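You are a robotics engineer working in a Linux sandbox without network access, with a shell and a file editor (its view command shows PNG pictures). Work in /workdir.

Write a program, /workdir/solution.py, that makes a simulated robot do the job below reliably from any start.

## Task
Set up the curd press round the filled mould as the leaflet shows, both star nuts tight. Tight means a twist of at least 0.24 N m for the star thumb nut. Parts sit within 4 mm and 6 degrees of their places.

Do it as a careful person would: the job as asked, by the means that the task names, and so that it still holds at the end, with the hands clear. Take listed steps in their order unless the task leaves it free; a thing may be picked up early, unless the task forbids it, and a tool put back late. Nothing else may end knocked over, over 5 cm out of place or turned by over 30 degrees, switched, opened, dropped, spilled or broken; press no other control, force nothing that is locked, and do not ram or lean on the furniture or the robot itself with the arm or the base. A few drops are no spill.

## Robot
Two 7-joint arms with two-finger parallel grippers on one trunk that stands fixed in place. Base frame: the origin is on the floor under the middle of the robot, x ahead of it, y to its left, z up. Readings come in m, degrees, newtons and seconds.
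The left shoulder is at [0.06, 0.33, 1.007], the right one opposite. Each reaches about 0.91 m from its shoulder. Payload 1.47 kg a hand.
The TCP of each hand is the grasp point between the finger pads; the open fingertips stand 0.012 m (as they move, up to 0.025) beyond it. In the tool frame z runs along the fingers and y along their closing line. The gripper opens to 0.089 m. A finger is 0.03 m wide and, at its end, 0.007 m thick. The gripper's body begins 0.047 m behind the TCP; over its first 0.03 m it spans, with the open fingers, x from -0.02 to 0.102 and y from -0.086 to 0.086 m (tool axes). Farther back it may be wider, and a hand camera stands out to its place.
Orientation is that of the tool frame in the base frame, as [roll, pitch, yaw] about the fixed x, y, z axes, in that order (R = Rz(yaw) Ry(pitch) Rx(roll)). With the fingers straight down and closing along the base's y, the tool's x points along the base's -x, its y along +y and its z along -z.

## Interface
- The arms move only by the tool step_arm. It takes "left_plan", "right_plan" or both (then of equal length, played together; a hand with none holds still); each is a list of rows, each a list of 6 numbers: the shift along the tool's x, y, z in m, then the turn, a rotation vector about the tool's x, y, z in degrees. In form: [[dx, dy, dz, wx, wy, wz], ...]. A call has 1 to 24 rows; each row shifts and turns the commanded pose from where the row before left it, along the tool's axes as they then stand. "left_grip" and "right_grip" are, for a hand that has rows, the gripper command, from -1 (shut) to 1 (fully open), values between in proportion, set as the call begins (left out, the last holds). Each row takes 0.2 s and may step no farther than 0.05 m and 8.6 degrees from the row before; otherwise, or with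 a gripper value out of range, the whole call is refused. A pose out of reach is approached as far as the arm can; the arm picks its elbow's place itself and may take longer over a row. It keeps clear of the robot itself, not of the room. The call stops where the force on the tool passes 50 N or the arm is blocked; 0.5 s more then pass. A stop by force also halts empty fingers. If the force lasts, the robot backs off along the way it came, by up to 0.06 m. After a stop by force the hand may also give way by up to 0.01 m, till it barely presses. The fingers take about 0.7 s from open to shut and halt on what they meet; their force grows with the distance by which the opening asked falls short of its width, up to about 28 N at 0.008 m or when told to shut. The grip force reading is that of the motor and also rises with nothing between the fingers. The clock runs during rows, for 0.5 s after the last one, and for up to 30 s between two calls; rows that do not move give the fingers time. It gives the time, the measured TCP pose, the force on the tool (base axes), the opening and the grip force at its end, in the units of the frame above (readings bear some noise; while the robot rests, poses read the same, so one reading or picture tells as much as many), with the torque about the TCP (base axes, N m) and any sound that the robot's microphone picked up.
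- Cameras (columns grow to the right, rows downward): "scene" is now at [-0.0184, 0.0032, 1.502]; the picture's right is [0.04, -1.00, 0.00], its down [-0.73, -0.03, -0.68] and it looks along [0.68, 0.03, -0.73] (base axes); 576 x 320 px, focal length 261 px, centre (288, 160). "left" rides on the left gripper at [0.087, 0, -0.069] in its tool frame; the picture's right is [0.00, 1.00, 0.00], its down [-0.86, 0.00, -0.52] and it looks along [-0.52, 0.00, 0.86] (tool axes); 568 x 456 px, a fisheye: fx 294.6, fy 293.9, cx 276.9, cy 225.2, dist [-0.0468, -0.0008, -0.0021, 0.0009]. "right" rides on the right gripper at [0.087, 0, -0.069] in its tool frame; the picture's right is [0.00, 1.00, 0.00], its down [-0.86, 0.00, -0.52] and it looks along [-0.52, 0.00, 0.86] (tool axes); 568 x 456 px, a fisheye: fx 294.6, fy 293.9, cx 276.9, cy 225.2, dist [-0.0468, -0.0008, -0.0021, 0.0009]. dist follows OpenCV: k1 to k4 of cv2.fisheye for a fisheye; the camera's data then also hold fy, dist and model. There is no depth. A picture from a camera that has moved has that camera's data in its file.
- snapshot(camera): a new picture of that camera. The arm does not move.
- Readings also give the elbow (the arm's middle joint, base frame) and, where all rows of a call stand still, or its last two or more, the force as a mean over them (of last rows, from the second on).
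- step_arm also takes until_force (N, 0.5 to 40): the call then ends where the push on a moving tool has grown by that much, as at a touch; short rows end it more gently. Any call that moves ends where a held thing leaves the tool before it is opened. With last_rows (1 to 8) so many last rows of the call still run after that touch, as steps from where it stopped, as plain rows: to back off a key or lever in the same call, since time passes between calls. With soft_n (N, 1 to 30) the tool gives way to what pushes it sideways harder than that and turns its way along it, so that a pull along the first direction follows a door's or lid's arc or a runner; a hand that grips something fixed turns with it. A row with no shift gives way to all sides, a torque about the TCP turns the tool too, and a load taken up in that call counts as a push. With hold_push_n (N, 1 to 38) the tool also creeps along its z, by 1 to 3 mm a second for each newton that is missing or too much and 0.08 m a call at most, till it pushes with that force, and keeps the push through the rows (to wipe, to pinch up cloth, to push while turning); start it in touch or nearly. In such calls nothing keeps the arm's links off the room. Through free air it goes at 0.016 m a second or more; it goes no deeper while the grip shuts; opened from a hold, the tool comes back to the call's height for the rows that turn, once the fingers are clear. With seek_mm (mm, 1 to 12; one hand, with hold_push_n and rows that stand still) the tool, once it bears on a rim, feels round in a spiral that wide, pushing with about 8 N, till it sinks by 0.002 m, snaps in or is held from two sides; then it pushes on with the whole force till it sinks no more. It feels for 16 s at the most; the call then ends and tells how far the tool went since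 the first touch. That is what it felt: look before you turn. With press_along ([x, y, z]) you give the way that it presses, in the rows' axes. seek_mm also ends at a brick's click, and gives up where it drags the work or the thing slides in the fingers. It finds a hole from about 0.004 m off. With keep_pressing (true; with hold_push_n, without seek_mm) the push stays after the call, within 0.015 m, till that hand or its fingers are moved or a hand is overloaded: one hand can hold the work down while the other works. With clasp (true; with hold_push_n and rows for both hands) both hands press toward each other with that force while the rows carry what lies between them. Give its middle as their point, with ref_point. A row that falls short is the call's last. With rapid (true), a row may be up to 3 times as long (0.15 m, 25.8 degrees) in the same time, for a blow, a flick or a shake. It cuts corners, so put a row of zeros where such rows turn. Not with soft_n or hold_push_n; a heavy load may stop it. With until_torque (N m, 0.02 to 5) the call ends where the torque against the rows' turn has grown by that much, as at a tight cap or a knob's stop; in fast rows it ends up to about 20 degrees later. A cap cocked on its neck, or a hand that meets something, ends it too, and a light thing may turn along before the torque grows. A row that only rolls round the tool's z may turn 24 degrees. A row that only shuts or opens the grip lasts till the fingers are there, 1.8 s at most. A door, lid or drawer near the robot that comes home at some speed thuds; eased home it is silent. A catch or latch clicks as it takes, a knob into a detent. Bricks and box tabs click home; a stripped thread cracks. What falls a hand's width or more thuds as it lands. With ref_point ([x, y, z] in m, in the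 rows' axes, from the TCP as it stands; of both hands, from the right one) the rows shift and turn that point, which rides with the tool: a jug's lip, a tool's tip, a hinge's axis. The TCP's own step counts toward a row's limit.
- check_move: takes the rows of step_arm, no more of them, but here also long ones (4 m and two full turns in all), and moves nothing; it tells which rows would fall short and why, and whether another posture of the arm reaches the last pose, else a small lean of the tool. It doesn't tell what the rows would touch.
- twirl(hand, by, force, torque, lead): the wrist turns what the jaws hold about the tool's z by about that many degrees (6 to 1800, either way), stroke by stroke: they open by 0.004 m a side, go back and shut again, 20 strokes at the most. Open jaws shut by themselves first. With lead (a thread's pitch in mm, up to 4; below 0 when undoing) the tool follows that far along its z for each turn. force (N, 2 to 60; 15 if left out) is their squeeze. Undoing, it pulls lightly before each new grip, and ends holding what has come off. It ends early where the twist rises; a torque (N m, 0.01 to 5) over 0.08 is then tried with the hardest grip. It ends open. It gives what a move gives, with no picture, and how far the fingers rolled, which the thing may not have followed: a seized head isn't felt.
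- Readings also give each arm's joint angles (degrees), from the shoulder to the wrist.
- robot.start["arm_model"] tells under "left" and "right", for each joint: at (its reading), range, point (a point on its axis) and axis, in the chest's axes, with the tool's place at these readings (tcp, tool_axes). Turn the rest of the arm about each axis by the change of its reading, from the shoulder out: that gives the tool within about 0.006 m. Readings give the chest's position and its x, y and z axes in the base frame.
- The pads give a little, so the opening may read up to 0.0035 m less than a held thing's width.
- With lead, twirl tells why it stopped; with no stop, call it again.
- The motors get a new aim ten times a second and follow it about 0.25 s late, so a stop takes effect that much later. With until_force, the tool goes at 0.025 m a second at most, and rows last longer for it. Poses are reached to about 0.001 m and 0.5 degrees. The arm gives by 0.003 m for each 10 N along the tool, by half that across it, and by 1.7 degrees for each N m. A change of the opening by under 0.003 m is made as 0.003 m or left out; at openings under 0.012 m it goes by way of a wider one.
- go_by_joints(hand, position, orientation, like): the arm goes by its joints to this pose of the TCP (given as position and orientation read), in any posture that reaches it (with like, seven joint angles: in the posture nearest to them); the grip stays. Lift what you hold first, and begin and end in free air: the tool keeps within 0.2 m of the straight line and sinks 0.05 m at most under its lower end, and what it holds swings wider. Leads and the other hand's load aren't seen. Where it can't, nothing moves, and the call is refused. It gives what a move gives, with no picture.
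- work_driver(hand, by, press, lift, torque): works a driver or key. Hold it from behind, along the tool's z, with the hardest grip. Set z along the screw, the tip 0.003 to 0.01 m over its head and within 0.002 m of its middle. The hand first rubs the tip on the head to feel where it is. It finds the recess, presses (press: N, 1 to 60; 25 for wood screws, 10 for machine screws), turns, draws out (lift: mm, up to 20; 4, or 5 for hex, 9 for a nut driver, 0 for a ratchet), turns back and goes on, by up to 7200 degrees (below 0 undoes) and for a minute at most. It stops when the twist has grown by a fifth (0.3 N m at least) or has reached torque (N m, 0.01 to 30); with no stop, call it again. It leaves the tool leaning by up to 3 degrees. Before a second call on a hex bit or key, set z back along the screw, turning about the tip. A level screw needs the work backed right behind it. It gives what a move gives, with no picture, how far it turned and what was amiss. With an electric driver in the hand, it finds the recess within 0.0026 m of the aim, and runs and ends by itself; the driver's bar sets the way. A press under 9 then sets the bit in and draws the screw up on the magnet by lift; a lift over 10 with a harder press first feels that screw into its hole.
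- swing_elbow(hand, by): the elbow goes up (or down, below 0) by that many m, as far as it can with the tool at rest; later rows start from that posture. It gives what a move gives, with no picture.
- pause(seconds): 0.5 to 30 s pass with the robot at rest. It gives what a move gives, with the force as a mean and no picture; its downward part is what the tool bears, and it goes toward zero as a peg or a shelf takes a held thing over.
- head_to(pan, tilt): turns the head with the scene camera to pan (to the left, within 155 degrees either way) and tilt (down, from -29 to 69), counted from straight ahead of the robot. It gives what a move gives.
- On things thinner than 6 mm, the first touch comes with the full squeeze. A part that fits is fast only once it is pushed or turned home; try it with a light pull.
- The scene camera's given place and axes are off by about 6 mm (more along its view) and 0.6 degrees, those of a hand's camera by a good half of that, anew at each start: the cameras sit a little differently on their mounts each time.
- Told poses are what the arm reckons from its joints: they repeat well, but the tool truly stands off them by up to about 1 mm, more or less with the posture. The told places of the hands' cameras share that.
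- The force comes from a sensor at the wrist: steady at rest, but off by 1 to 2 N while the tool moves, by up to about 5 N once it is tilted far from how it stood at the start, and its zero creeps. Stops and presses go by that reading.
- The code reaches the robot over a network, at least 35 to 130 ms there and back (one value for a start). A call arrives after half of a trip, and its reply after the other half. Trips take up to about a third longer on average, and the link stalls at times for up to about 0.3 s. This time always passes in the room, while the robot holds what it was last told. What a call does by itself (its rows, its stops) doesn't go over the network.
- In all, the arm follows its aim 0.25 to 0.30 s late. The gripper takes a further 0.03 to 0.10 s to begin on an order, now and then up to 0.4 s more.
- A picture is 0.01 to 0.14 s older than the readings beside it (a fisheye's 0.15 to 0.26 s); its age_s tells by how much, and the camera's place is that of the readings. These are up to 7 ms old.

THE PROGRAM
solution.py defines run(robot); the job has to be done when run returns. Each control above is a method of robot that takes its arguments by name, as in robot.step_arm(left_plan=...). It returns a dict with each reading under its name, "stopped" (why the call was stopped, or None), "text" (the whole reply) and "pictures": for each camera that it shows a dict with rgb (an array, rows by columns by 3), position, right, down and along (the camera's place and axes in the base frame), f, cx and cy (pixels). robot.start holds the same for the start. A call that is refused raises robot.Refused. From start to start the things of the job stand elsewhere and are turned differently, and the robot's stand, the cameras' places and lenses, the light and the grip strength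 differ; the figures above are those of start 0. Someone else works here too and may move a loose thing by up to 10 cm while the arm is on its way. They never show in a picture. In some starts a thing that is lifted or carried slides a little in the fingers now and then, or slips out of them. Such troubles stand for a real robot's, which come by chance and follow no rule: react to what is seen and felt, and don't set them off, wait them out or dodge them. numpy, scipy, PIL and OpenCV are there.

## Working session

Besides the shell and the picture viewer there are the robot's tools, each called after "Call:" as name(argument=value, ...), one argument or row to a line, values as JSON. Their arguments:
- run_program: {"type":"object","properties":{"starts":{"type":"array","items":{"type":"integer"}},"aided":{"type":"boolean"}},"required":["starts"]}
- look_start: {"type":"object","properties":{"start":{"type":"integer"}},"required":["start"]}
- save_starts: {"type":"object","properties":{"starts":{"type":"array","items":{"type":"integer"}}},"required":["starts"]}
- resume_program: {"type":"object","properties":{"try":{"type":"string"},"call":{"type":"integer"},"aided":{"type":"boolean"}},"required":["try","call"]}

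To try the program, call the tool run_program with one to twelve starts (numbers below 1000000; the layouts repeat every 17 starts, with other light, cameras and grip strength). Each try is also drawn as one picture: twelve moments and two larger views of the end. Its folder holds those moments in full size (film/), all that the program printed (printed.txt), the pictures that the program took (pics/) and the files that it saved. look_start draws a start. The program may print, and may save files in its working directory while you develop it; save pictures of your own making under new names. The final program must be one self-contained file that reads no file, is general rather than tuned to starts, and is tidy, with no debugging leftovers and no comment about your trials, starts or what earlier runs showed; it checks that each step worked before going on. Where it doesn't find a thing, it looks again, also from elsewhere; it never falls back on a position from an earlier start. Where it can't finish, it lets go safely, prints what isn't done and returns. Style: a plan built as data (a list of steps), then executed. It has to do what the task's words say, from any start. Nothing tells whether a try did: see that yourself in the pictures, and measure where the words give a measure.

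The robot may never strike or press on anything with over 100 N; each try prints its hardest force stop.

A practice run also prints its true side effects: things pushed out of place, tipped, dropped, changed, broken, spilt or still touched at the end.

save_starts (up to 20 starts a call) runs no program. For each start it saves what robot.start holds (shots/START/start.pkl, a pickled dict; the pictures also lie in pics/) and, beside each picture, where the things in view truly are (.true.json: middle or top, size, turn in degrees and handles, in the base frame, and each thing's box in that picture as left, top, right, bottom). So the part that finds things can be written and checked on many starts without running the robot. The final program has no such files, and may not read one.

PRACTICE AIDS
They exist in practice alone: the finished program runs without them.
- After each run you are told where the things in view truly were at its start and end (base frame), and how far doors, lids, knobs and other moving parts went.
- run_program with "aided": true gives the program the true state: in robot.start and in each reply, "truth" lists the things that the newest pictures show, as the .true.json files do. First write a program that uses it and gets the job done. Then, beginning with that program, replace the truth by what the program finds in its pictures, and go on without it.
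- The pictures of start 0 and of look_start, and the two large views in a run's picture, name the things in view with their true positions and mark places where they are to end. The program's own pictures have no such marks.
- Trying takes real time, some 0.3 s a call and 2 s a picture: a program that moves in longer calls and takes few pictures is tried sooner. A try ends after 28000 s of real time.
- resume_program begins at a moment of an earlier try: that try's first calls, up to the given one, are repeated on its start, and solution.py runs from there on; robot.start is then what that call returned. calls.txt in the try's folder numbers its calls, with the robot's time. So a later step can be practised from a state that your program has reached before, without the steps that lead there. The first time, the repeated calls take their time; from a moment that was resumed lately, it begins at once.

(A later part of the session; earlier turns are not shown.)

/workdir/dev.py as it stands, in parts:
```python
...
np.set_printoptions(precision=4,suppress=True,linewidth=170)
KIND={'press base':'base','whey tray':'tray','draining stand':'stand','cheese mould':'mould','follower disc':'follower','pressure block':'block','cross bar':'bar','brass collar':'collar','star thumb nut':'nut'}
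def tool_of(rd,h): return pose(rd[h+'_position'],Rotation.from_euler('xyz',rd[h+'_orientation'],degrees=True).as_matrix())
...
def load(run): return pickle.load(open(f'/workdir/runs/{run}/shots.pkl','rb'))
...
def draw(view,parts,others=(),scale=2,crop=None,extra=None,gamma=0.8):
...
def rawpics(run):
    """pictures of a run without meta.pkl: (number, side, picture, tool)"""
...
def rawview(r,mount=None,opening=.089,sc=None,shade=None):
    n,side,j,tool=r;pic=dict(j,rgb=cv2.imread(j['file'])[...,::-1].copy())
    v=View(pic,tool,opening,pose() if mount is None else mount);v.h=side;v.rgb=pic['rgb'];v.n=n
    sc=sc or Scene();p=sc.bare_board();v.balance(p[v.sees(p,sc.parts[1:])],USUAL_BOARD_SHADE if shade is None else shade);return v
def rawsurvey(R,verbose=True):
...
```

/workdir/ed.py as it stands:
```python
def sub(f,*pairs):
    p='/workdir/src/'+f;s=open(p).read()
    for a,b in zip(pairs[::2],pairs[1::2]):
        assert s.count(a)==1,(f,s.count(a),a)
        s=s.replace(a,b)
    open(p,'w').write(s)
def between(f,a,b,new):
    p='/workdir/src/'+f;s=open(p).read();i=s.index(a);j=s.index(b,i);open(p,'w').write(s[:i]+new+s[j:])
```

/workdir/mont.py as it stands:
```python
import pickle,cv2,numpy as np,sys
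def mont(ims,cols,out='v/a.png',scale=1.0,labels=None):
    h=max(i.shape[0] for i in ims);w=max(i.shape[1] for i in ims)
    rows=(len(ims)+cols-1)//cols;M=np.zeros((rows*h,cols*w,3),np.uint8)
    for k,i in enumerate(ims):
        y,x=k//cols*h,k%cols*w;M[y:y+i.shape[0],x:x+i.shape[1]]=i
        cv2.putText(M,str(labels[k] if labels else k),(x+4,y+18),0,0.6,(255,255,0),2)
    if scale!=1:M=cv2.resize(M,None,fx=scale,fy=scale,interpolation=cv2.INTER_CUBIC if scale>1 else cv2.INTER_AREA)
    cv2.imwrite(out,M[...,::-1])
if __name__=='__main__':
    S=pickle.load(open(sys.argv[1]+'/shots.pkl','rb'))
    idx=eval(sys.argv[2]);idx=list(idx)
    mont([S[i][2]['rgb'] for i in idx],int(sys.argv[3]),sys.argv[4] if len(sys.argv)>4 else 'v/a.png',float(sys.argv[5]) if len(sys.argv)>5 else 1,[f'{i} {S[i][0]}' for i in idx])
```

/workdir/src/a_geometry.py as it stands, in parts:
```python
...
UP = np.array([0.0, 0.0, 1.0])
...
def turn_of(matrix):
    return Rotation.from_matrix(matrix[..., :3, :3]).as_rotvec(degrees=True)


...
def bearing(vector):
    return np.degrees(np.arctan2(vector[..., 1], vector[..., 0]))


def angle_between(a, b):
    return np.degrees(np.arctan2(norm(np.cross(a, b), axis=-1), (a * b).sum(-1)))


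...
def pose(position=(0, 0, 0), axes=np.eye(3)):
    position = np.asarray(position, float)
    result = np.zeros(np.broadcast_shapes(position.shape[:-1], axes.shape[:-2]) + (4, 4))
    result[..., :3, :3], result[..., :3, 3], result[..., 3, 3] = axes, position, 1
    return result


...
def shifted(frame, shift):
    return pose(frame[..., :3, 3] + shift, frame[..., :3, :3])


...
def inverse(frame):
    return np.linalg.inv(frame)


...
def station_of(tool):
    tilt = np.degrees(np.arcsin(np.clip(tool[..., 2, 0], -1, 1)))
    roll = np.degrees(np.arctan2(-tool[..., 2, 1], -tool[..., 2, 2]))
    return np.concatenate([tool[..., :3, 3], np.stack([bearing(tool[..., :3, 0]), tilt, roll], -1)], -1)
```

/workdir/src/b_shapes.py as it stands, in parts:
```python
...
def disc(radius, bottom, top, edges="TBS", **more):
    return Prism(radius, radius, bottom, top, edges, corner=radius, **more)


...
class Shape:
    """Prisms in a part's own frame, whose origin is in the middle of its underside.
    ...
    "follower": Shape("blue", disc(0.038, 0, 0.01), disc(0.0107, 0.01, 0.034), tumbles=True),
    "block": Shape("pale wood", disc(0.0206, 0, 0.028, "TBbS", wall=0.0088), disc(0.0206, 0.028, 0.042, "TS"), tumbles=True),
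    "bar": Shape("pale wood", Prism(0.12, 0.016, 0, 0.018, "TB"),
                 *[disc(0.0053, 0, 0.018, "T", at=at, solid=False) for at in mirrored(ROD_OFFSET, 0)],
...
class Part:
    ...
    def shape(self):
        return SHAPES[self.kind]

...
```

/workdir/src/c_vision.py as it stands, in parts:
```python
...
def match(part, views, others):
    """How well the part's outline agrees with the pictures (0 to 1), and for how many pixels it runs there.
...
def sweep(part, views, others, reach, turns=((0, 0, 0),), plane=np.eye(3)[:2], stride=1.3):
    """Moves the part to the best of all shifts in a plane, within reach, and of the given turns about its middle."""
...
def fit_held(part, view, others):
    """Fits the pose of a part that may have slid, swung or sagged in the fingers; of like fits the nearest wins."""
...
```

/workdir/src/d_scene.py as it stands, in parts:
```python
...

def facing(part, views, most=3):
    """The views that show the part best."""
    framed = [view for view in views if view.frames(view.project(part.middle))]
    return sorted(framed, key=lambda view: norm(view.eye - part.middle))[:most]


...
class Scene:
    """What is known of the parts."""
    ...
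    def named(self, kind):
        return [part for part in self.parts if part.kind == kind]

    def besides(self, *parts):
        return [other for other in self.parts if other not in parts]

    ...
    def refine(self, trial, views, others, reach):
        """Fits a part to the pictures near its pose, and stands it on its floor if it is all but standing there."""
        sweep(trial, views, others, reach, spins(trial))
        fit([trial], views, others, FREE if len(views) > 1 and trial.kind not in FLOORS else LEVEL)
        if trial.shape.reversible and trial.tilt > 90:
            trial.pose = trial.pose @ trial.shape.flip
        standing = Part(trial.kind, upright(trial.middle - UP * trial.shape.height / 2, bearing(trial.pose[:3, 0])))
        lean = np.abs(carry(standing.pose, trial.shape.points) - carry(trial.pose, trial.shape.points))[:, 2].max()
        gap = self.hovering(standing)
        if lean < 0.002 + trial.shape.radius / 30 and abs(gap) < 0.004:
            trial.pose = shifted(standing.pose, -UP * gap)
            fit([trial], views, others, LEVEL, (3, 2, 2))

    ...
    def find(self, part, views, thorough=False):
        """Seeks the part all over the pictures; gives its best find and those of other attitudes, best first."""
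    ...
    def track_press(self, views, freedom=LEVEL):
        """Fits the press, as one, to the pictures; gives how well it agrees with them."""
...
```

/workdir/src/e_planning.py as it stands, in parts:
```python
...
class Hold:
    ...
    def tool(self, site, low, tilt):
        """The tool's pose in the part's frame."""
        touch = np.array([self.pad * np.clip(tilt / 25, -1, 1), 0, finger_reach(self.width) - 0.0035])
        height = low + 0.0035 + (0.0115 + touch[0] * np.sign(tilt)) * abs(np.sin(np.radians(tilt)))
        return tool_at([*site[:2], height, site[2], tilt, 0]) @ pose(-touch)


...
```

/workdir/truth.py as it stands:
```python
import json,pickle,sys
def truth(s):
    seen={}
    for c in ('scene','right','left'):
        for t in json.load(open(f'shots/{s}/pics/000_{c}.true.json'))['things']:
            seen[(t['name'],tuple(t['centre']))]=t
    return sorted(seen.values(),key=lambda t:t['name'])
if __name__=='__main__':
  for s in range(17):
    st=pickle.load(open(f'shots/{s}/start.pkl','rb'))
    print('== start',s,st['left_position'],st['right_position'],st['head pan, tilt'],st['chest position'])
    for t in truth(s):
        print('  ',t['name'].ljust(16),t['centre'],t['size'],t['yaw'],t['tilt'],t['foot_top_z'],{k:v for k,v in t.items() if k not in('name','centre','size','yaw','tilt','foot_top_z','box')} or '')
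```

```bash
cd /workdir && cat > q3.py <<'E'
from dev import *
R=rawpics('025_start111')
for r in R[30:110]: print(r[0],r[1][0],station_of(r[3]).round(3)) if r[3][2,3]<1 else None
E
OMP_NUM_THREADS=1 python3 q3.py
```

```text
205 l [  0.728   0.106   0.882 -18.838  19.931  -0.042]
210 l [  0.648   0.046   0.865 -18.823  19.939  -0.026]
216 l [  0.701   0.202   0.865 -18.82   19.923  -0.071]
222 l [  0.752   0.097   0.862 -20.086  19.8    -0.207]
232 l [  0.752   0.098   0.862 -20.281  20.149   0.373]
237 l [  0.67   -0.08    0.887 -34.588  19.806   0.428]
247 l [  0.65   -0.067   0.92  -33.899  19.891   0.283]
253 l [  0.648   0.032   0.903 -34.001  20.133   0.04 ]
259 r [ 0.695 -0.4    0.858 -6.428 19.798 -0.056]
264 r [ 0.611 -0.36   0.839 23.589 19.561 -0.067]
269 r [  0.605  -0.421   0.839 -36.543  20.079  -0.131]
275 r [ 0.718 -0.404  0.845 -9.952  9.646 -0.139]
283 r [ 0.72  -0.404  0.845 -9.973 10.134 -0.144]
289 r [ 0.671 -0.081  0.916 16.013 10.797 -0.511]
299 r [ 0.647 -0.09   0.939 22.286 20.111 -0.091]
304 r [ 0.579 -0.151  0.92  -7.712 20.286  0.472]
309 r [  0.647  -0.542   0.84  -20.035  19.777   0.539]
316 r [ 0.595 -0.648  0.797  9.68  35.112  0.401]
322 r [  0.684  -0.469   0.826 -19.831   4.961   0.025]
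328 r [ 0.596 -0.508  0.82  39.969 20.313 -0.08 ]
335 r [  0.63   -0.623   0.826 -19.927   5.176   0.259]
341 r [  0.675  -0.533   0.826  81.71  -40.747  -0.115]
385 r [  0.628  -0.625   0.828 -20.286   5.034   0.449]
391 r [  0.637  -0.453   0.842 -20.304   5.046   0.465]
397 r [  0.588  -0.55    0.828 -80.205   4.785   0.552]
402 r [  0.647  -0.543   0.843 -20.415  20.43    0.234]
408 r [ 0.556 -0.543  0.822 39.782 20.414 -0.177]
414 r [  0.674  -0.532   0.831  82.5   -28.249  -0.456]
424 r [  0.674  -0.535   0.829  82.529 -28.912  -0.385]
429 r [ 0.663 -0.09   0.928 59.183 61.085 -1.788]
440 r [ 0.658 -0.089  0.924 58.444 61.545 -1.006]
446 r [ 0.663 -0.092  0.926 58.113 62.006 -0.586]
457 r [ 0.66  -0.096  0.924 58.653 62.232 -1.251]
463 r [ 0.663 -0.092  0.927 58.635 62.207 -1.228]
509 l [  0.646  -0.07    0.967 -34.492  19.71    0.037]
513 l [  0.646   0.029   0.948 -34.481  19.739   0.009]
518 l [  0.558  -0.045   0.948 -64.445  19.883   0.347]
523 l [  0.646  -0.068   0.966 -34.437  20.114   0.201]
527 l [  0.646   0.03    0.946 -34.403  20.134   0.167]
532 r [ 0.667 -0.082  0.96  19.376  9.601 -0.557]
540 r [ 0.666 -0.083  0.962 19.894  9.605 -0.552]
543 r [ 0.669 -0.079  0.928 19.357 10.321 -0.321]
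553 r [ 0.668 -0.084  0.926 18.876 10.566 -0.761]
556 r [ 0.67  -0.079  0.928 19.471 10.817 -0.346]
562 r [ 0.663 -0.075  0.925 19.465 10.781 -0.349]
568 r [ 0.669 -0.079  0.927 19.543 11.244 -0.609]
619 r [  0.558  -0.459   0.873 -14.987   5.022   0.271]
624 r [  0.626  -0.393   0.838 -14.981   5.048   0.276]
630 r [  0.584  -0.551   0.838 -14.974   5.01    0.297]
636 r [  0.609  -0.467   0.845 -39.276  59.226  -0.637]
646 r [  0.61   -0.466   0.844 -39.087  59.228  -0.623]
656 r [  0.583  -0.551   0.839 -14.818   4.934  -0.05 ]
662 r [  0.667  -0.406   0.839 -44.956   4.807  -0.21 ]
668 r [ 0.541 -0.44   0.833 44.964 20.015  0.126]
673 r [  0.613  -0.457   0.84  139.927 -30.936  11.668]
680 r [  0.615  -0.46    0.839 139.802 -31.358  11.386]
```

```bash
cd /workdir && python3 - <<'E'
import glob,cv2
from mont import mont
N=[309,316,322,341,402,414,424,429,446,463,509,513,532,540,543,556,568,619,636,646]
F=[glob.glob(f'runs/025_start111/pics/{n:03d}_*.png')[0] for n in N]
mont([cv2.imread(f)[20:380,90:480,::-1] for f in F],5,'v/a.png',1,N)
E
```

```text
(no output)
```

View /workdir/v/a.png

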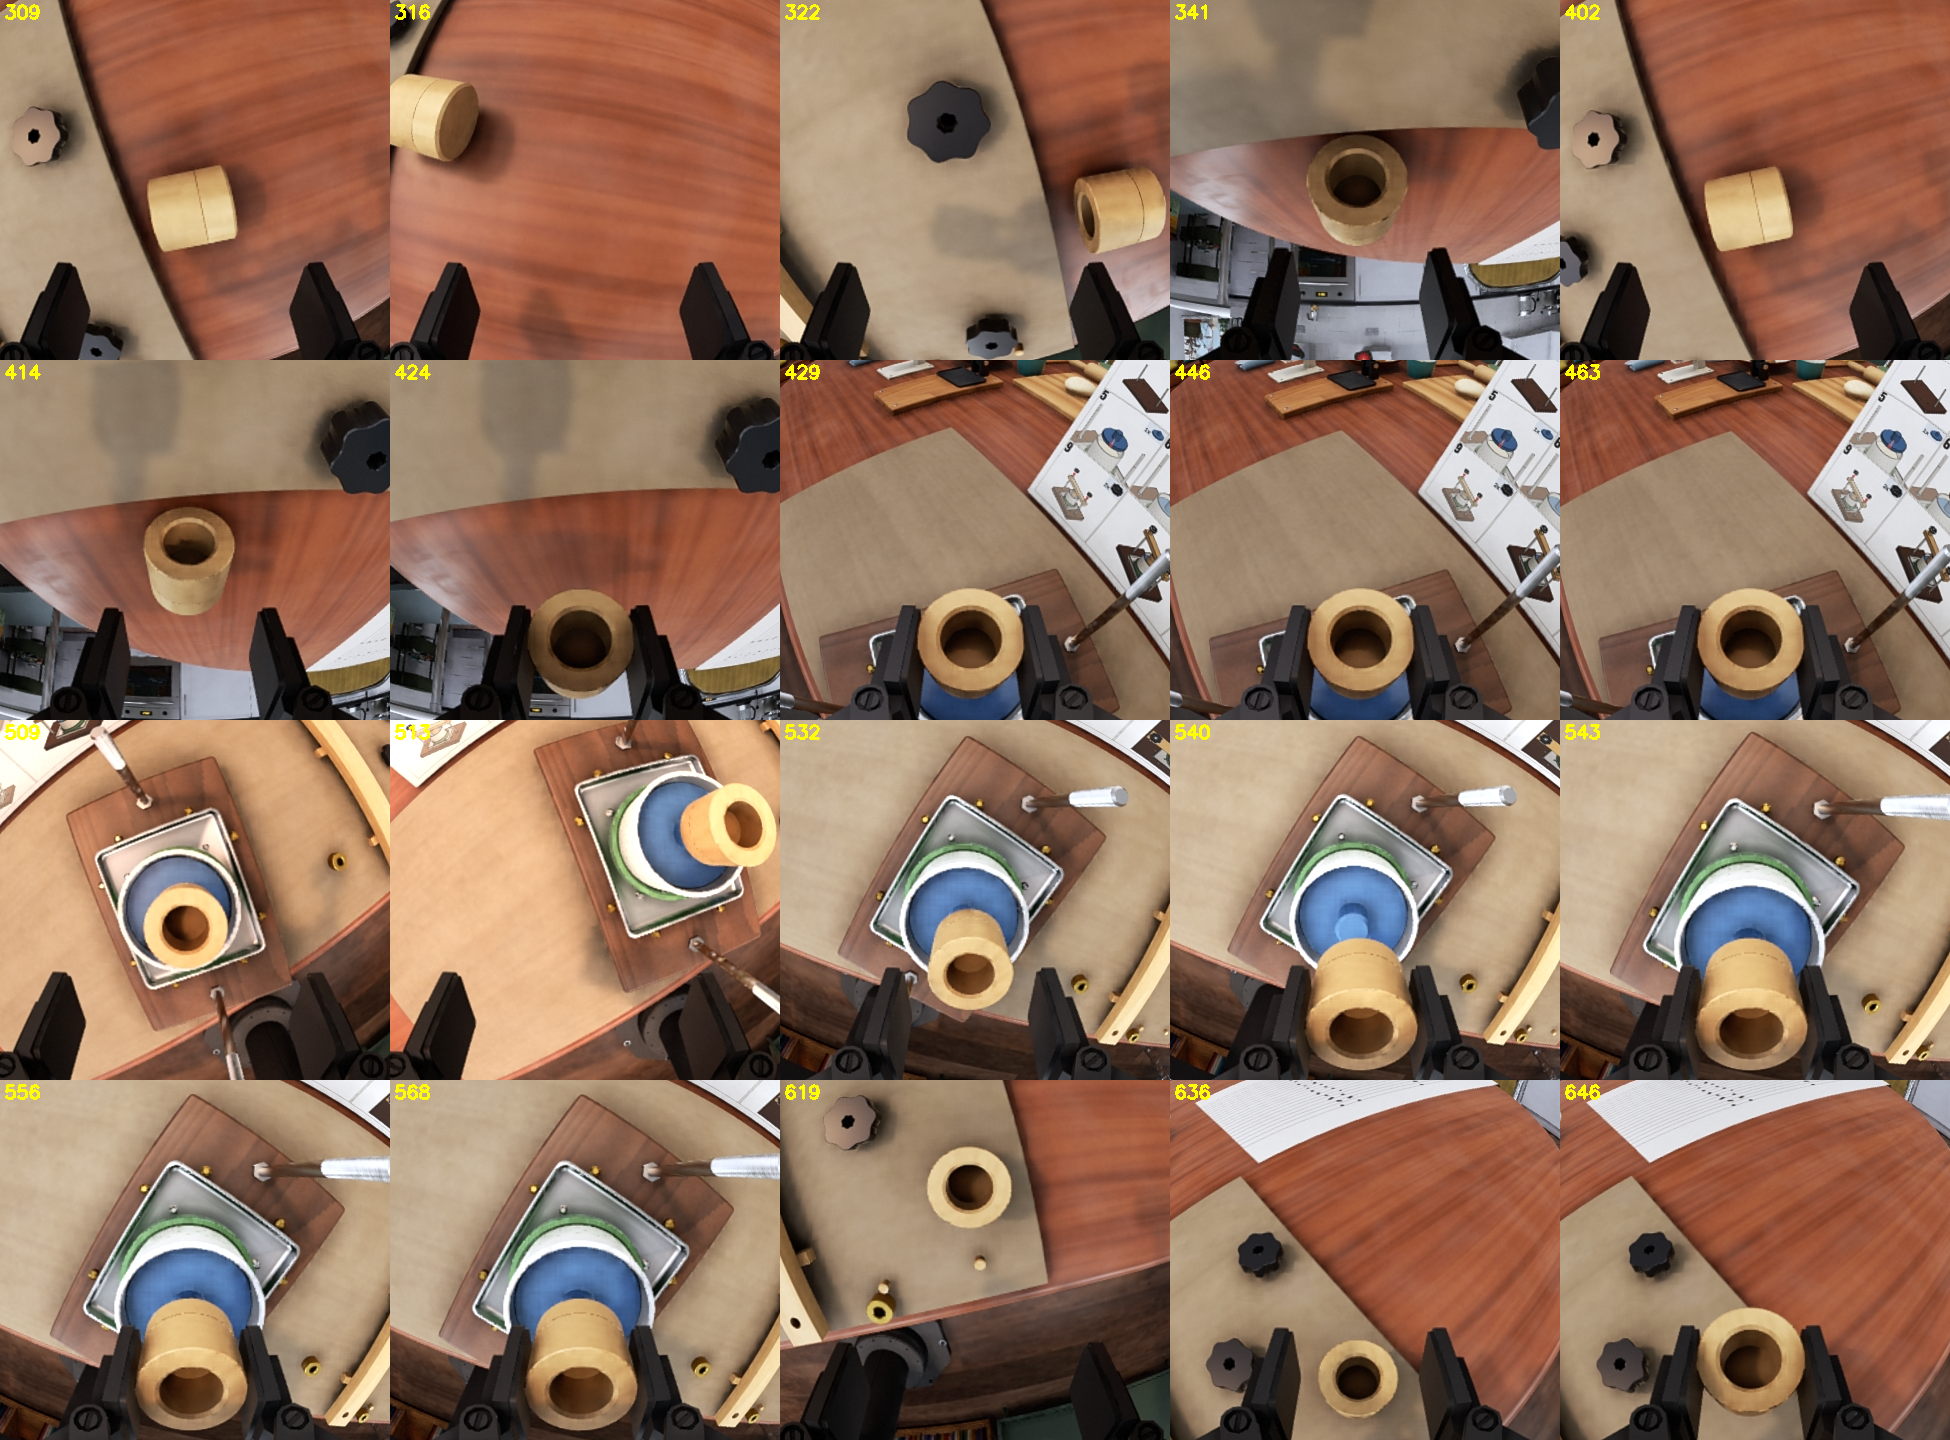

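```bash
cd /workdir && cat > q3.py <<'E'
from dev import *
import os
RR=rawpics('025_start111');R={r[0]:r for r in RR}
if not os.path.exists('v/s111.pkl'):
    sc,V,M=rawsurvey(RR[:8]);pickle.dump(([(p.kind,p.pose) for p in sc.parts],M),open('v/s111.pkl','wb'))
P,M=pickle.load(open('v/s111.pkl','rb'))
sc=Scene();sc.parts=[Part(*p) for p in P]
base=sc.parts[1]
for k,h in(('tray',.028),('stand',.032),('mould',.0395),('follower',.083)):
    p=sc.named(k)[0];p.pose=base.pose@pose((0,0,h));p.seated=True
blk=sc.named('block')[0];ims=[]
for N in ((309,316,322),(309,316,322,328,335),(385,391,397),(385,391,397,402,408),(509,513,518)):
    V=[rawview(R[n],M[R[n][1]],.089,sc) for n in N]
    if N[0]==509: blk.pose=base.pose@pose((0,0,.117))
    f=sc.find(blk,V,True);print(N)
    for x in f[:5]:
        p=Part('block',x.pose);print('  ',p.middle,round(p.tilt),round(bearing(p.pose[:3,2])),round(x.likeness,2),round(x.evidence),[round(match(p,[v],sc.parts)[0],2) for v in V],[round(match(p,[v],sc.parts)[1]) for v in V])
    blk.pose=f[0].pose
    if len(N)==3: ims+=[draw(v,[blk],sc.parts,3,(None,70)) for v in V]
mont(ims,3)
E
OMP_NUM_THREADS=1 python3 q3.py
```

```text
board [ 0.6998 -0.1162  0.7615] 0 -0.3 0.44 1129
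base [ 0.6701 -0.079   0.854 ] 0 165.7 0.6 1276
bar [ 0.6652 -0.3255  0.782 ] 0 -0.3 0.87 1247
mould [0.7493 0.0978 0.7935] 0 0.0 0.74 1039
tray [0.5762 0.182  0.7686] 0 -1.7 0.74 1392
follower [ 0.7195 -0.4022  0.778 ] 0 0.0 0.83 548
stand [0.7277 0.2082 0.772 ] 0 0.0 0.91 2554
block [ 0.6708 -0.5504  0.771 ] 0 0.0 0.54 174
nut [ 0.5984 -0.4535  0.77  ] 0 0.8 0.78 226
nut [ 0.7448 -0.4785  0.77  ] 0 41.1 0.76 217
collar [ 0.6112 -0.2445  0.768 ] 0 -0.2 0.67 141
collar [ 0.5516 -0.3892  0.768 ] 0 -0.1 0.62 115
(309, 316, 322)
   [ 0.6705 -0.5518  0.7705] 91 82 0.53 485 [np.float64(0.8), np.float64(0.58), np.float64(0.67)] [222, 399, 280]
   [ 0.671  -0.5517  0.7699] 89 -94 0.5 429 [np.float64(0.71), np.float64(0.57), np.float64(0.44)] [234, 290, 341]
   [ 0.671  -0.5516  0.7699] 89 -102 0.48 397 [np.float64(0.66), np.float64(0.57), np.float64(0.42)] [228, 272, 363]
   [ 0.6731 -0.5479  0.7747] 104 -106 0.27 147 [np.float64(0.42), np.float64(0.27), np.float64(0.28)] [378, 291, 483]
   [ 0.6717 -0.556   0.7753] 105 89 0.25 121 [np.float64(0.38), np.float64(0.11), np.float64(0.13)] [429, 445, 272]
(309, 316, 322, 328, 335)
   [ 0.6705 -0.5514  0.7703] 89 -95 0.56 479 [np.float64(0.7), np.float64(0.67), np.float64(0.62), np.float64(0.54), np.float64(0.65)] [290, 341, 445, 436, 391]
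   [ 0.6704 -0.5518  0.771 ] 91 82 0.47 437 [np.float64(0.66), np.float64(0.52), np.float64(0.56), np.float64(0.65), np.float64(0.45)] [361, 570, 446, 446, 560]
   [ 0.6704 -0.5518  0.771 ] 91 82 0.47 437 [np.float64(0.66), np.float64(0.51), np.float64(0.57), np.float64(0.65), np.float64(0.46)] [362, 570, 440, 446, 561]
   [ 0.669  -0.551   0.7699] 90 -105 0.36 231 [np.float64(0.51), np.float64(0.48), np.float64(0.38), np.float64(0.45), np.float64(0.46)] [247, 369, 342, 363, 304]
   [ 0.6716 -0.5549  0.7748] 77 -92 0.3 180 [np.float64(0.49), np.float64(0.21), np.float64(0.23), np.float64(0.14), np.float64(0.31)] [439, 424, 341, 321, 442]
(385, 391, 397)
   [ 0.6711 -0.5514  0.7713] 90 -96 0.59 583 [np.float64(0.69), np.float64(0.67), np.float64(0.54)] [395, 523, 363]
   [ 0.671  -0.5517  0.7711] 89 83 0.51 508 [np.float64(0.47), np.float64(0.69), np.float64(0.5)] [464, 432, 432]
   [ 0.6711 -0.5517  0.7711] 89 83 0.51 508 [np.float64(0.45), np.float64(0.7), np.float64(0.51)] [464, 428, 431]
   [ 0.6709 -0.5512  0.7707] 89 -94 0.52 480 [np.float64(0.62), np.float64(0.63), np.float64(0.48)] [437, 526, 403]
   [ 0.671  -0.5512  0.7707] 89 -94 0.51 468 [np.float64(0.6), np.float64(0.62), np.float64(0.49)] [436, 514, 391]
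(385, 391, 397, 402, 408)
   [ 0.6708 -0.5516  0.7715] 89 -97 0.6 577 [np.float64(0.73), np.float64(0.66), np.float64(0.53), np.float64(0.69), np.float64(0.69)] [431, 500, 448, 332, 440]
   [ 0.6708 -0.5515  0.7708] 89 -94 0.56 542 [np.float64(0.6), np.float64(0.65), np.float64(0.51), np.float64(0.64), np.float64(0.61)] [336, 423, 363, 283, 369]
   [ 0.6709 -0.5518  0.771 ] 89 82 0.55 504 [np.float64(0.45), np.float64(0.7), np.float64(0.5), np.float64(0.67), np.float64(0.54)] [537, 429, 511, 333, 354]
   [ 0.6708 -0.5513  0.7709] 88 -103 0.51 430 [np.float64(0.56), np.float64(0.56), np.float64(0.5), np.float64(0.58), np.float64(0.49)] [346, 379, 374, 268, 294]
   [ 0.6686 -0.5541  0.7751] 75 -106 0.36 233 [np.float64(0.06), np.float64(0.12), np.float64(0.28), np.float64(0.21), np.float64(0.67)] [363, 322, 405, 369, 343]
(509, 513, 518)
   [ 0.667  -0.0826  0.8964] 1 131 0.55 348 [np.float64(0.84), np.float64(0.84), np.float64(0.65)] [187, 164, 313]
   [ 0.6776 -0.0788  0.8839] 44 -161 0.25 159 [np.float64(0.57), np.float64(0.38), np.float64(0.37)] [206, 161, 137]
   [ 0.6672 -0.0833  0.8803] 165 84 0.27 153 [np.float64(0.31), np.float64(0.34), np.float64(0.32)] [148, 123, 293]
   [ 0.6666 -0.0833  0.8802] 162 33 0.26 140 [np.float64(0.4), np.float64(0.35), np.float64(0.38)] [206, 165, 270]
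   [ 0.6676 -0.0828  0.8805] 165 -150 0.26 140 [np.float64(0.36), np.float64(0.33), np.float64(0.45)] [194, 147, 231]
```

View /workdir/v/a.png

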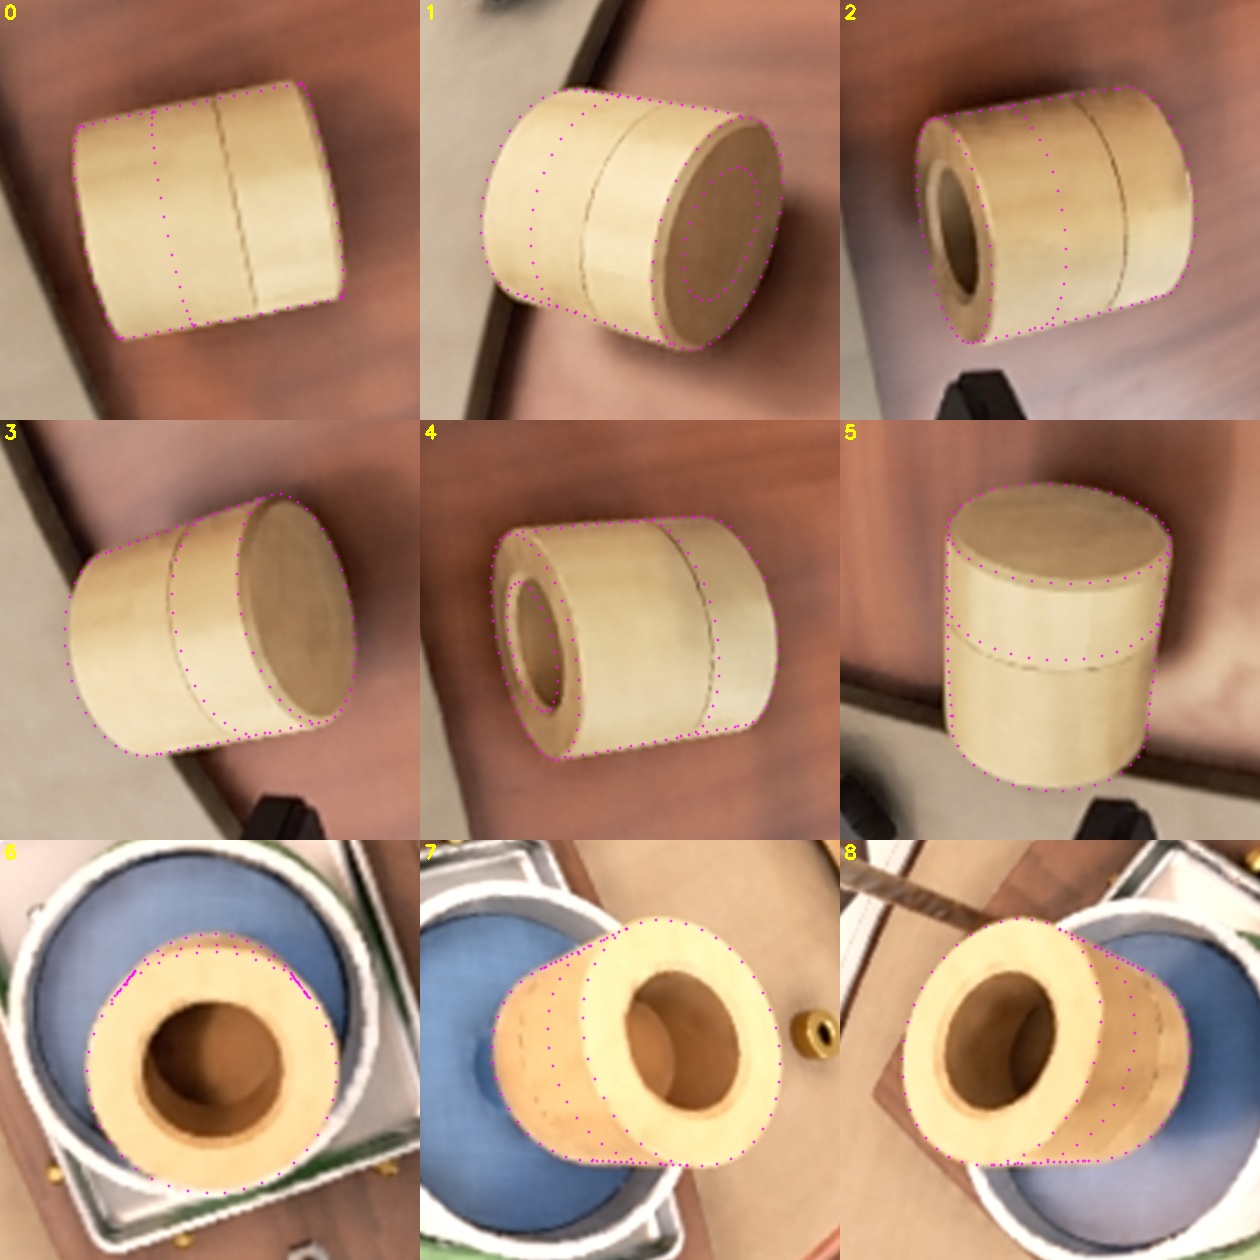

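```bash
cd /workdir && cat x.py; python3 - <<'E'
from ed import *
sub('b_shapes.py',
'''    "block": Shape("pale wood", disc(0.0206, 0, 0.028, "TBbS", wall=0.0088), disc(0.0206, 0.028, 0.042, "TS"), tumbles=True),
''','''    "block": Shape("pale wood", disc(0.0206, 0, 0.027, "TBbS", wall=0.0091), disc(0.0206, 0.027, 0.042, "TS"), tumbles=True),
    "mouth": Shape("pale wood", disc(0.0115, 0, 0.003, "B")),
''')
sub('d_scene.py',
'''def facing(part, views, most=3):''','''def mouth_evidence(end, views, others):
    """The evidence for the mouth of the block's recess at the origin of a pose; below 0 if a plain face shows there."""
    evidence = 0
    for view in views:
        if angle_between(end[:3, 3] - view.eye, end[:3, 2]) < 78:
            mouth = Part("mouth", end)
            sweep(mouth, [view], others, 0.003, plane=end[:3, :2].T, stride=0.7)
            agreement, length = match(mouth, [view], others)
            evidence += (agreement - 0.3) * length
    return evidence


def facing(part, views, most=3):''',
'''        if trial.shape.reversible and trial.tilt > 90:
            trial.pose = trial.pose @ trial.shape.flip
''','''        ends = trial.pose, trial.pose @ trial.shape.flip
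        if trial.shape.reversible:
            trial.pose = max(ends, key=lambda end: end[2, 2])
        elif trial.kind == "block":
            trial.pose = max(ends, key=lambda end: mouth_evidence(end, views, [other for other in others if other is not trial]))
''')
E
sed -i 's/\[round(match(p,\[v\],sc.parts)\[0\],2) for v in V\],\[round(match(p,\[v\],sc.parts)\[1\]) for v in V\]/[round(mouth_evidence(p.pose,[v],sc.besides(blk))) for v in V],[round(mouth_evidence(p.pose@p.shape.flip,[v],sc.besides(blk))) for v in V]/' q3.py; OMP_NUM_THREADS=1 python3 q3.py
```

```text
from dev import *
# offline evaluation of examine: x.py <run prefixes> [kinds] [-v]
only=[a for a in sys.argv[1:] if a in SHAPES]
for run in [r.split('/')[-1] for a in sys.argv[1:] if a[0]=='0' for r in sorted(glob.glob(f'runs/{a}*'))]:
    M=meta(run);groups=[];seen=set()
    for i,m in enumerate(M):
        if m['caller']=='close_views':
            if i and M[i-1]['caller']=='close_views' and len(groups[-1])<3 and all(a[1] is None or np.allclose(a[1],b[1]) for a,b in zip(m['parts'],M[i-1]['parts'])): groups[-1].append(m)
            else: groups.append([m])
    for G in groups:
        if len(G)<3: continue
        sc=mscene(G[0]);V=[mview(m) for m in G]
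        p=min(sc.loose,key=lambda p:sum(norm(v.project(p.middle)-v.centre) for v in V));t=tmid(G[-1],p)
        if only and p.kind not in only or not t or norm(t['centre']-p.middle)>.03: continue
        key=(tuple(t['centre']),t['tilt'])
        if key in seen and '-a' not in sys.argv: continue
        seen.add(key);t0=time.time()
        F=sc.find(p,V,thorough=True)
        s=f"{run} {G[0]['n']} {p.kind} true t{t['tilt']} "
        shown=[]
        for f in F:
            q=Part(p.kind,f.pose)
            if all(angle_between(f.pose[:3,2],g)>20 for g in shown) and len(shown)<2:
                shown.append(f.pose[:3,2]);s+=f"| {((t['centre']-q.middle)*1e3).round(1)} t{q.tilt:.0f}@{bearing(f.pose[:3,2]):.0f} L{f.likeness:.2f} e{f.evidence:.0f} "
        print(s,f'{time.time()-t0:.0f}s',flush=True)
(309, 316, 322)
   [ 0.6706 -0.5518  0.7706] 89 -98 0.65 640 [0, 0, 51] [0, -26, 0]
   [ 0.6711 -0.5517  0.77  ] 89 -93 0.51 443 [0, 0, 17] [0, -24, 0]
   [ 0.6688 -0.5512  0.7701] 89 -105 0.39 284 [0, 0, 31] [0, -10, 0]
   [ 0.6731 -0.5478  0.7747] 104 -106 0.27 138 [0, 0, 23] [0, -9, 0]
   [ 0.6717 -0.5559  0.7752] 105 89 0.26 136 [0, 9, 0] [0, 0, 0]
(309, 316, 322, 328, 335)
   [ 0.6705 -0.5514  0.7708] 89 -98 0.64 585 [0, 0, 36, 19, 0] [0, -27, 0, 0, -21]
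   [ 0.6705 -0.5514  0.7702] 90 -95 0.62 555 [0, 0, 22, 29, 0] [0, -24, 0, 0, -19]
   [ 0.6704 -0.5518  0.771 ] 89 -99 0.61 547 [0, 0, 55, 23, 0] [0, -26, 0, 0, -21]
   [ 0.6705 -0.5514  0.7703] 90 -100 0.58 506 [0, 0, 36, 19, 0] [0, -28, 0, 0, -22]
   [ 0.6717 -0.5552  0.7751] 103 89 0.27 171 [0, -3, 0, 0, 4] [0, 0, 0, 0, 0]
(385, 391, 397)
   [ 0.6711 -0.5515  0.7718] 89 -98 0.64 650 [0, 48, 0] [-19, 0, -17]
   [ 0.671  -0.5517  0.7711] 91 -97 0.61 607 [0, 53, 0] [-13, 0, -17]
   [ 0.671  -0.5518  0.7712] 91 -98 0.6 604 [0, 52, 0] [-14, 0, -17]
   [ 0.6708 -0.5513  0.7709] 89 -94 0.57 550 [0, 25, 0] [-18, 0, -15]
   [ 0.6709 -0.5513  0.7709] 90 -94 0.56 532 [0, 24, 0] [-18, 0, -16]
(385, 391, 397, 402, 408)
   [ 0.6708 -0.552   0.771 ] 91 -97 0.65 675 [0, 54, 0, 0, 0] [-12, 0, -18, 0, 0]
   [ 0.6708 -0.5516  0.7716] 89 -98 0.66 659 [0, 51, 0, 0, 0] [-18, 0, -18, 0, 0]
   [ 0.6709 -0.5516  0.771 ] 89 -94 0.58 573 [0, 31, 0, 0, 0] [-16, 0, -15, 0, 0]
   [ 0.6712 -0.5513  0.7708] 87 -103 0.5 408 [0, 17, 0, 0, 0] [-19, 0, -8, 0, 0]
   [ 0.6687 -0.5539  0.7746] 104 75 0.33 196 [1, 0, 0, 0, 0] [0, 0, 0, 0, 0]
(509, 513, 518)
   [ 0.667  -0.0826  0.8965] 179 -47 0.6 418 [92, 84, 85] [0, 0, 0]
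   [ 0.6676 -0.0832  0.8801] 165 -162 0.28 158 [-14, -12, 43] [0, 0, 0]
   [ 0.6673 -0.0826  0.8808] 167 91 0.28 155 [17, 27, -8] [0, 0, 0]
   [ 0.6772 -0.0786  0.8839] 45 -161 0.25 154 [0, 0, 0] [6, -18, -21]
   [ 0.6643 -0.0835  0.8801] 15 -157 0.27 139 [0, 0, 0] [22, -25, -25]
```

```bash
cd /workdir && export OMP_NUM_THREADS=1; python3 x.py 022 023 block > o1.txt 2>&1 & cd /workdir; cat > q3.py <<'E'
from dev import *
R=rawpics('025_start114')
for r in R[68:100]: print(r[0],r[1][0],station_of(r[3]).round(4)) if r[3][2,3]<1.01 else None
E
OMP_NUM_THREADS=1 python3 q3.py; wait; cat o1.txt
```

```text
455 r [ 0.6153 -0.3087  0.9166  9.8086 19.9643 -0.0926]
460 r [ 0.6729 -0.1545  0.9119  9.8084  4.899  -0.186 ]
465 r [ 0.5716 -0.2137  0.9168 39.7636 19.8898 -0.3276]
470 r [ 0.6383 -0.2272  0.8456  0.0323  9.9114 -0.1406]
477 r [ 0.6386 -0.2277  0.8462  0.0288  9.8572 -0.1149]
482 r [ 0.6138 -0.0859  0.9886 83.4618 10.8807  0.0164]
489 r [ 0.612  -0.0855  0.9885 83.4496 10.3603 -0.0131]
497 r [ 0.6109 -0.0859  0.9884 83.495  10.7385 -0.0107]
500 r [ 0.6134 -0.0856  0.9882 83.008  10.6921 -0.0238]
509 r [ 0.6134 -0.0853  0.9882 82.9854 11.0175  0.1456]
513 r [ 0.6103 -0.0853  0.9885 83.0166 11.0191  0.149 ]
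517 r [ 0.6106 -0.0851  0.9885 83.0164 11.0245  0.1493]
523 r [ 0.612  -0.0889  0.9887 83.8188 11.112   0.1742]
531 r [ 0.6112 -0.0889  0.9882 83.3317 10.9933  0.1583]
537 r [ 0.6134 -0.0846  0.989  83.331  11.358   0.2179]
541 r [ 0.614  -0.0852  0.9889 83.2827 11.1828  0.1638]
545 r [ 0.6093 -0.0871  0.988  82.7803 11.1341  0.1937]
550 r [ 0.6088 -0.0862  0.9887 83.2703 11.5993  0.2276]
554 r [ 0.6151 -0.0873  0.9883 83.7738 11.568   0.2446]
560 r [ 0.6146 -0.0854  0.9884 83.769  11.4825  0.2453]
566 r [ 0.6114 -0.0821  0.9889 83.2709 11.8328  0.2763]
570 r [ 0.6113 -0.082   0.9884 83.2688 11.8324  0.282 ]
573 r [ 0.6101 -0.0876  0.9885 82.8028 11.7973  0.2817]
577 r [ 0.6102 -0.088   0.9883 82.8007 11.797   0.2874]
580 r [ 0.6157 -0.0834  0.988  83.6496 11.9558 -0.1939]
022_start11 285 block true t90 | [ 0.2 -1.3  0.1] t90@-87 L0.68 e679 | [ 0.2  1.6 -3.9] t104@91 L0.30 e191  5s
022_start12 232 block true t0 | [ 0.3 -2.5  0. ] t0@0 L0.72 e632 | [ 5.2 -4.1 -6.8] t25@-17 L0.39 e258  3s
022_start16 239 block true t0 | [ 0.6 -0.6  0. ] t0@0 L0.64 e550 | [ 6.2 -2.2 -7.6] t27@-16 L0.29 e174  3s
022_start16 271 block true t0 | [-0.1 -1.1  0. ] t0@0 L0.55 e451 | [ 2.9  4.5 -6.7] t29@56 L0.31 e168  3s
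022_start9 276 block true t90 | [-0.4 -0.1 -0.2] t89@-98 L0.60 e562 | [-1.3  3.7 -4. ] t105@89 L0.28 e162  3s
022_start9 335 block true t0 | [-0.8  0.6  1. ] t0@0 L0.75 e671 | [ 2.7  6.4 -7.4] t29@55 L0.42 e306  4s
023_start18 257 block true t0 | [0.6 0.3 0. ] t0@0 L0.67 e571 | [ 6.6 -1.8 -7. ] t28@-17 L0.32 e182  2s
023_start20 245 block true t22 | [ 0.3 -1.9 -0.4] t21@-90 L0.63 e570 | [0.4 7.6 0.9] t11@90 L0.26 e102  3s
023_start22 315 block true t0 | [-0.1 -1.1  0. ] t0@0 L0.59 e488 | [ 0.8  4.6 -7. ] t30@85 L0.27 e127  2s
023_start22 385 block true t0 | [-0.6 -1.5  0. ] t0@0 L0.59 e502 | [-0.1  3.4 -6.9] t28@87 L0.30 e166  3s
023_start23 237 block true t0 | [ 0.7 -0.   0. ] t0@0 L0.67 e565 | [ 0.6 -5.6 -6.5] t29@-91 L0.32 e151  2s
023_start25 254 block true t0 | [ 0.8 -0.7  0. ] t0@0 L0.62 e535 | [ 0.9 -5.3 -7. ] t28@-90 L0.29 e130  3s
023_start26 233 block true t90 | [-0.2 -0.8 -0.1] t90@-98 L0.62 e633 | [-1.7  2.9 -4.4] t104@89 L0.24 e123  3s
023_start30 297 block true t0 | [ 0.9 -0.3  0. ] t0@0 L0.67 e576 | [ 4.   7.3 -7.8] t29@55 L0.34 e196  2s
023_start31 285 block true t0 | [0.6 0.1 0. ] t0@0 L0.59 e502 | [ 0.6 -5.9 -1.8] t31@-90 L0.33 e127  2s
023_start32 244 block true t0 | [ 0.6 -0.8  0. ] t0@0 L0.64 e535 | [-3.   4.5 -6.4] t29@124 L0.28 e129  2s
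```

```bash
cd /workdir && cat > q3.py <<'E'
from dev import *
RR=rawpics('025_start114');R={r[0]:r for r in RR}
for r in RR[92:125]: print(r[0],r[1][0],station_of(r[3]).round(4)) if r[3][2,3]<1.01 else None
P,M=pickle.load(open('v/s114.pkl','rb'))
sc=Scene();sc.parts=[Part(*p) for p in P]
base=sc.parts[1]
for k,h in(('tray',.028),('stand',.032),('mould',.0395),('follower',.083),('block',.093)):
    p=sc.named(k)[0];p.pose=base.pose@pose((0,0,h));p.seated=True
bar=sc.named('bar')[0];ims=[]
g0=inverse(bar.pose)@shifted(R[470][3],-UP*.045);g=g0
for n in (477,482,489,497,509):
    v=rawview(R[n],M['right'],.032,sc);bar.pose=v.tool@inverse(g)
    fit_held(bar,v,sc.besides(bar));g=inverse(bar.pose)@v.tool
    if n>477: print(sc.track_press([v],(0.004, 0.004, 0.0005, 0, 0, 2)),base.pose[:3,3],bearing(base.pose[:3,0]))
    print(n,((inverse(g)-inverse(g0))[:3,3]*1e3).round(1),turn_of(inverse(g)@g0).round(1),round(match(bar,[v],sc.parts)[0],2),bar.pose[:3,3],round(bar.tilt,1),bearing(bar.pose[:3,0]))
    ims.append(draw(v,[bar,base],sc.parts,1.6)[160:600])
mont(ims[:4],2)
E
OMP_NUM_THREADS=1 python3 q3.py; sed -n '458,500p' runs/025_start114/calls.txt | tr '\n' ';'
```

```text
580 r [ 0.6157 -0.0834  0.988  83.6496 11.9558 -0.1939]
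628 r [ 0.7478 -0.3234  0.9116  0.6804 19.922  -0.4309]
632 r [ 0.6993 -0.3937  0.905   0.7105 19.9244 -0.4659]
636 r [ 0.6974 -0.2521  0.9044  0.674  19.8672 -0.2815]
641 r [ 0.7622 -0.3205  0.8341 45.5034 19.7552 -0.2945]
651 r [ 0.762  -0.3219  0.8352 45.4214 19.7398  0.0803]
656 r [ 0.6168 -0.0657  0.9884 83.3041 20.7129 -0.1964]
675 r [ 0.4931 -0.3618  0.8424 -4.5308  4.7628  0.1753]
682 r [ 0.5332 -0.4458  0.8069 -4.5083  4.7639  0.1837]
688 r [ 0.4983 -0.282   0.8209 -4.5279  4.7439  0.138 ]
693 r [ 0.5484 -0.3779  0.8283 29.4815 60.0203  0.5414]
700 r [ 0.5518 -0.3777  0.8324 30.2337 59.7422 -0.3545]
707 r [ 0.6215  0.0255  0.983  63.6602 59.2474 -0.1529]
716 r [ 0.6041  0.0221  0.9719 33.1134 19.8133 -0.4392]
720 r [ 0.5149  0.0596  0.9497 33.0519 19.5614 -0.2285]
725 r [  0.4969  -0.4162   0.8361 -10.7922   4.9452  -0.2833]
729 r [ 0.5177 -0.3608  0.8003 19.1625  4.6613 -0.1734]
735 r [ 0.4505 -0.4402  0.7928 49.0544 19.5323 -0.1332]
477 [ 3.8 -2.4  3.8] [-0.   0.1  0.2] 0.95 [ 0.6684 -0.2277  0.8155] 0.0 -0.22698117799329376
0.6620615281364235 [ 0.6148 -0.0622  0.7597] 83.30145949247587
482 [ 4.2 -2.4  3.7] [-0.  -0.   0.2] 0.85 [ 0.6173 -0.0554  0.9586] 1.0 83.27667055142774
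0.6758569168196856 [ 0.6143 -0.0621  0.7603] 83.13082051934987
489 [ 4.  -2.4  3.6] [ 0.  -0.3  0.2] 0.86 [ 0.6154 -0.0555  0.9583] 0.2 83.27792254868362
0.6809680678257166 [ 0.6141 -0.0624  0.7611] 83.03727529186355
497 [ 4.2 -2.3  3.6] [ 0.  -0.5  0.2] 0.83 [ 0.6144 -0.0555  0.9584] 0.4 83.33974490452452
0.6641141434847182 [ 0.6142 -0.0622  0.7616] 83.01787902540421
509 [ 3.9 -2.4  3.6] [ 0.  -0.7  0.2] 0.89 [ 0.617  -0.0551  0.9583] 0.5 82.81189951984058
458 730.9 s step_arm;459 731.7 s step_arm;460 732.5 s step_arm;461 734.4 s step_arm;462 735.5 s step_arm;463 736.6 s pause;464 736.7 s snapshot;465 738.0 s step_arm;466 738.8 s step_arm;467 739.9 s pause;468 740.0 s snapshot;469 742.6 s step_arm;470 743.9 s step_arm;471 744.9 s pause;472 745.0 s snapshot;473 746.3 s step_arm;474 747.1 s step_arm;475 748.1 s step_arm;476 748.9 s step_arm;477 750.0 s pause;478 750.1 s snapshot;479 751.4 s step_arm;480 752.2 s step_arm;481 753.0 s step_arm;482 753.8 s step_arm;483 755.8 s step_arm;484 757.0 s step_arm;485 758.1 s pause;486 758.2 s snapshot;487 759.4 s step_arm;488 760.3 s step_arm;489 761.1 s step_arm;490 761.9 s step_arm;491 763.0 s pause;492 763.0 s snapshot;493 765.6 s step_arm;494 766.9 s step_arm;495 767.9 s pause;496 768.0 s snapshot;497 769.3 s step_arm;498 770.4 s pause;499 770.4 s snapshot;500 771.7 s step_arm;
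```

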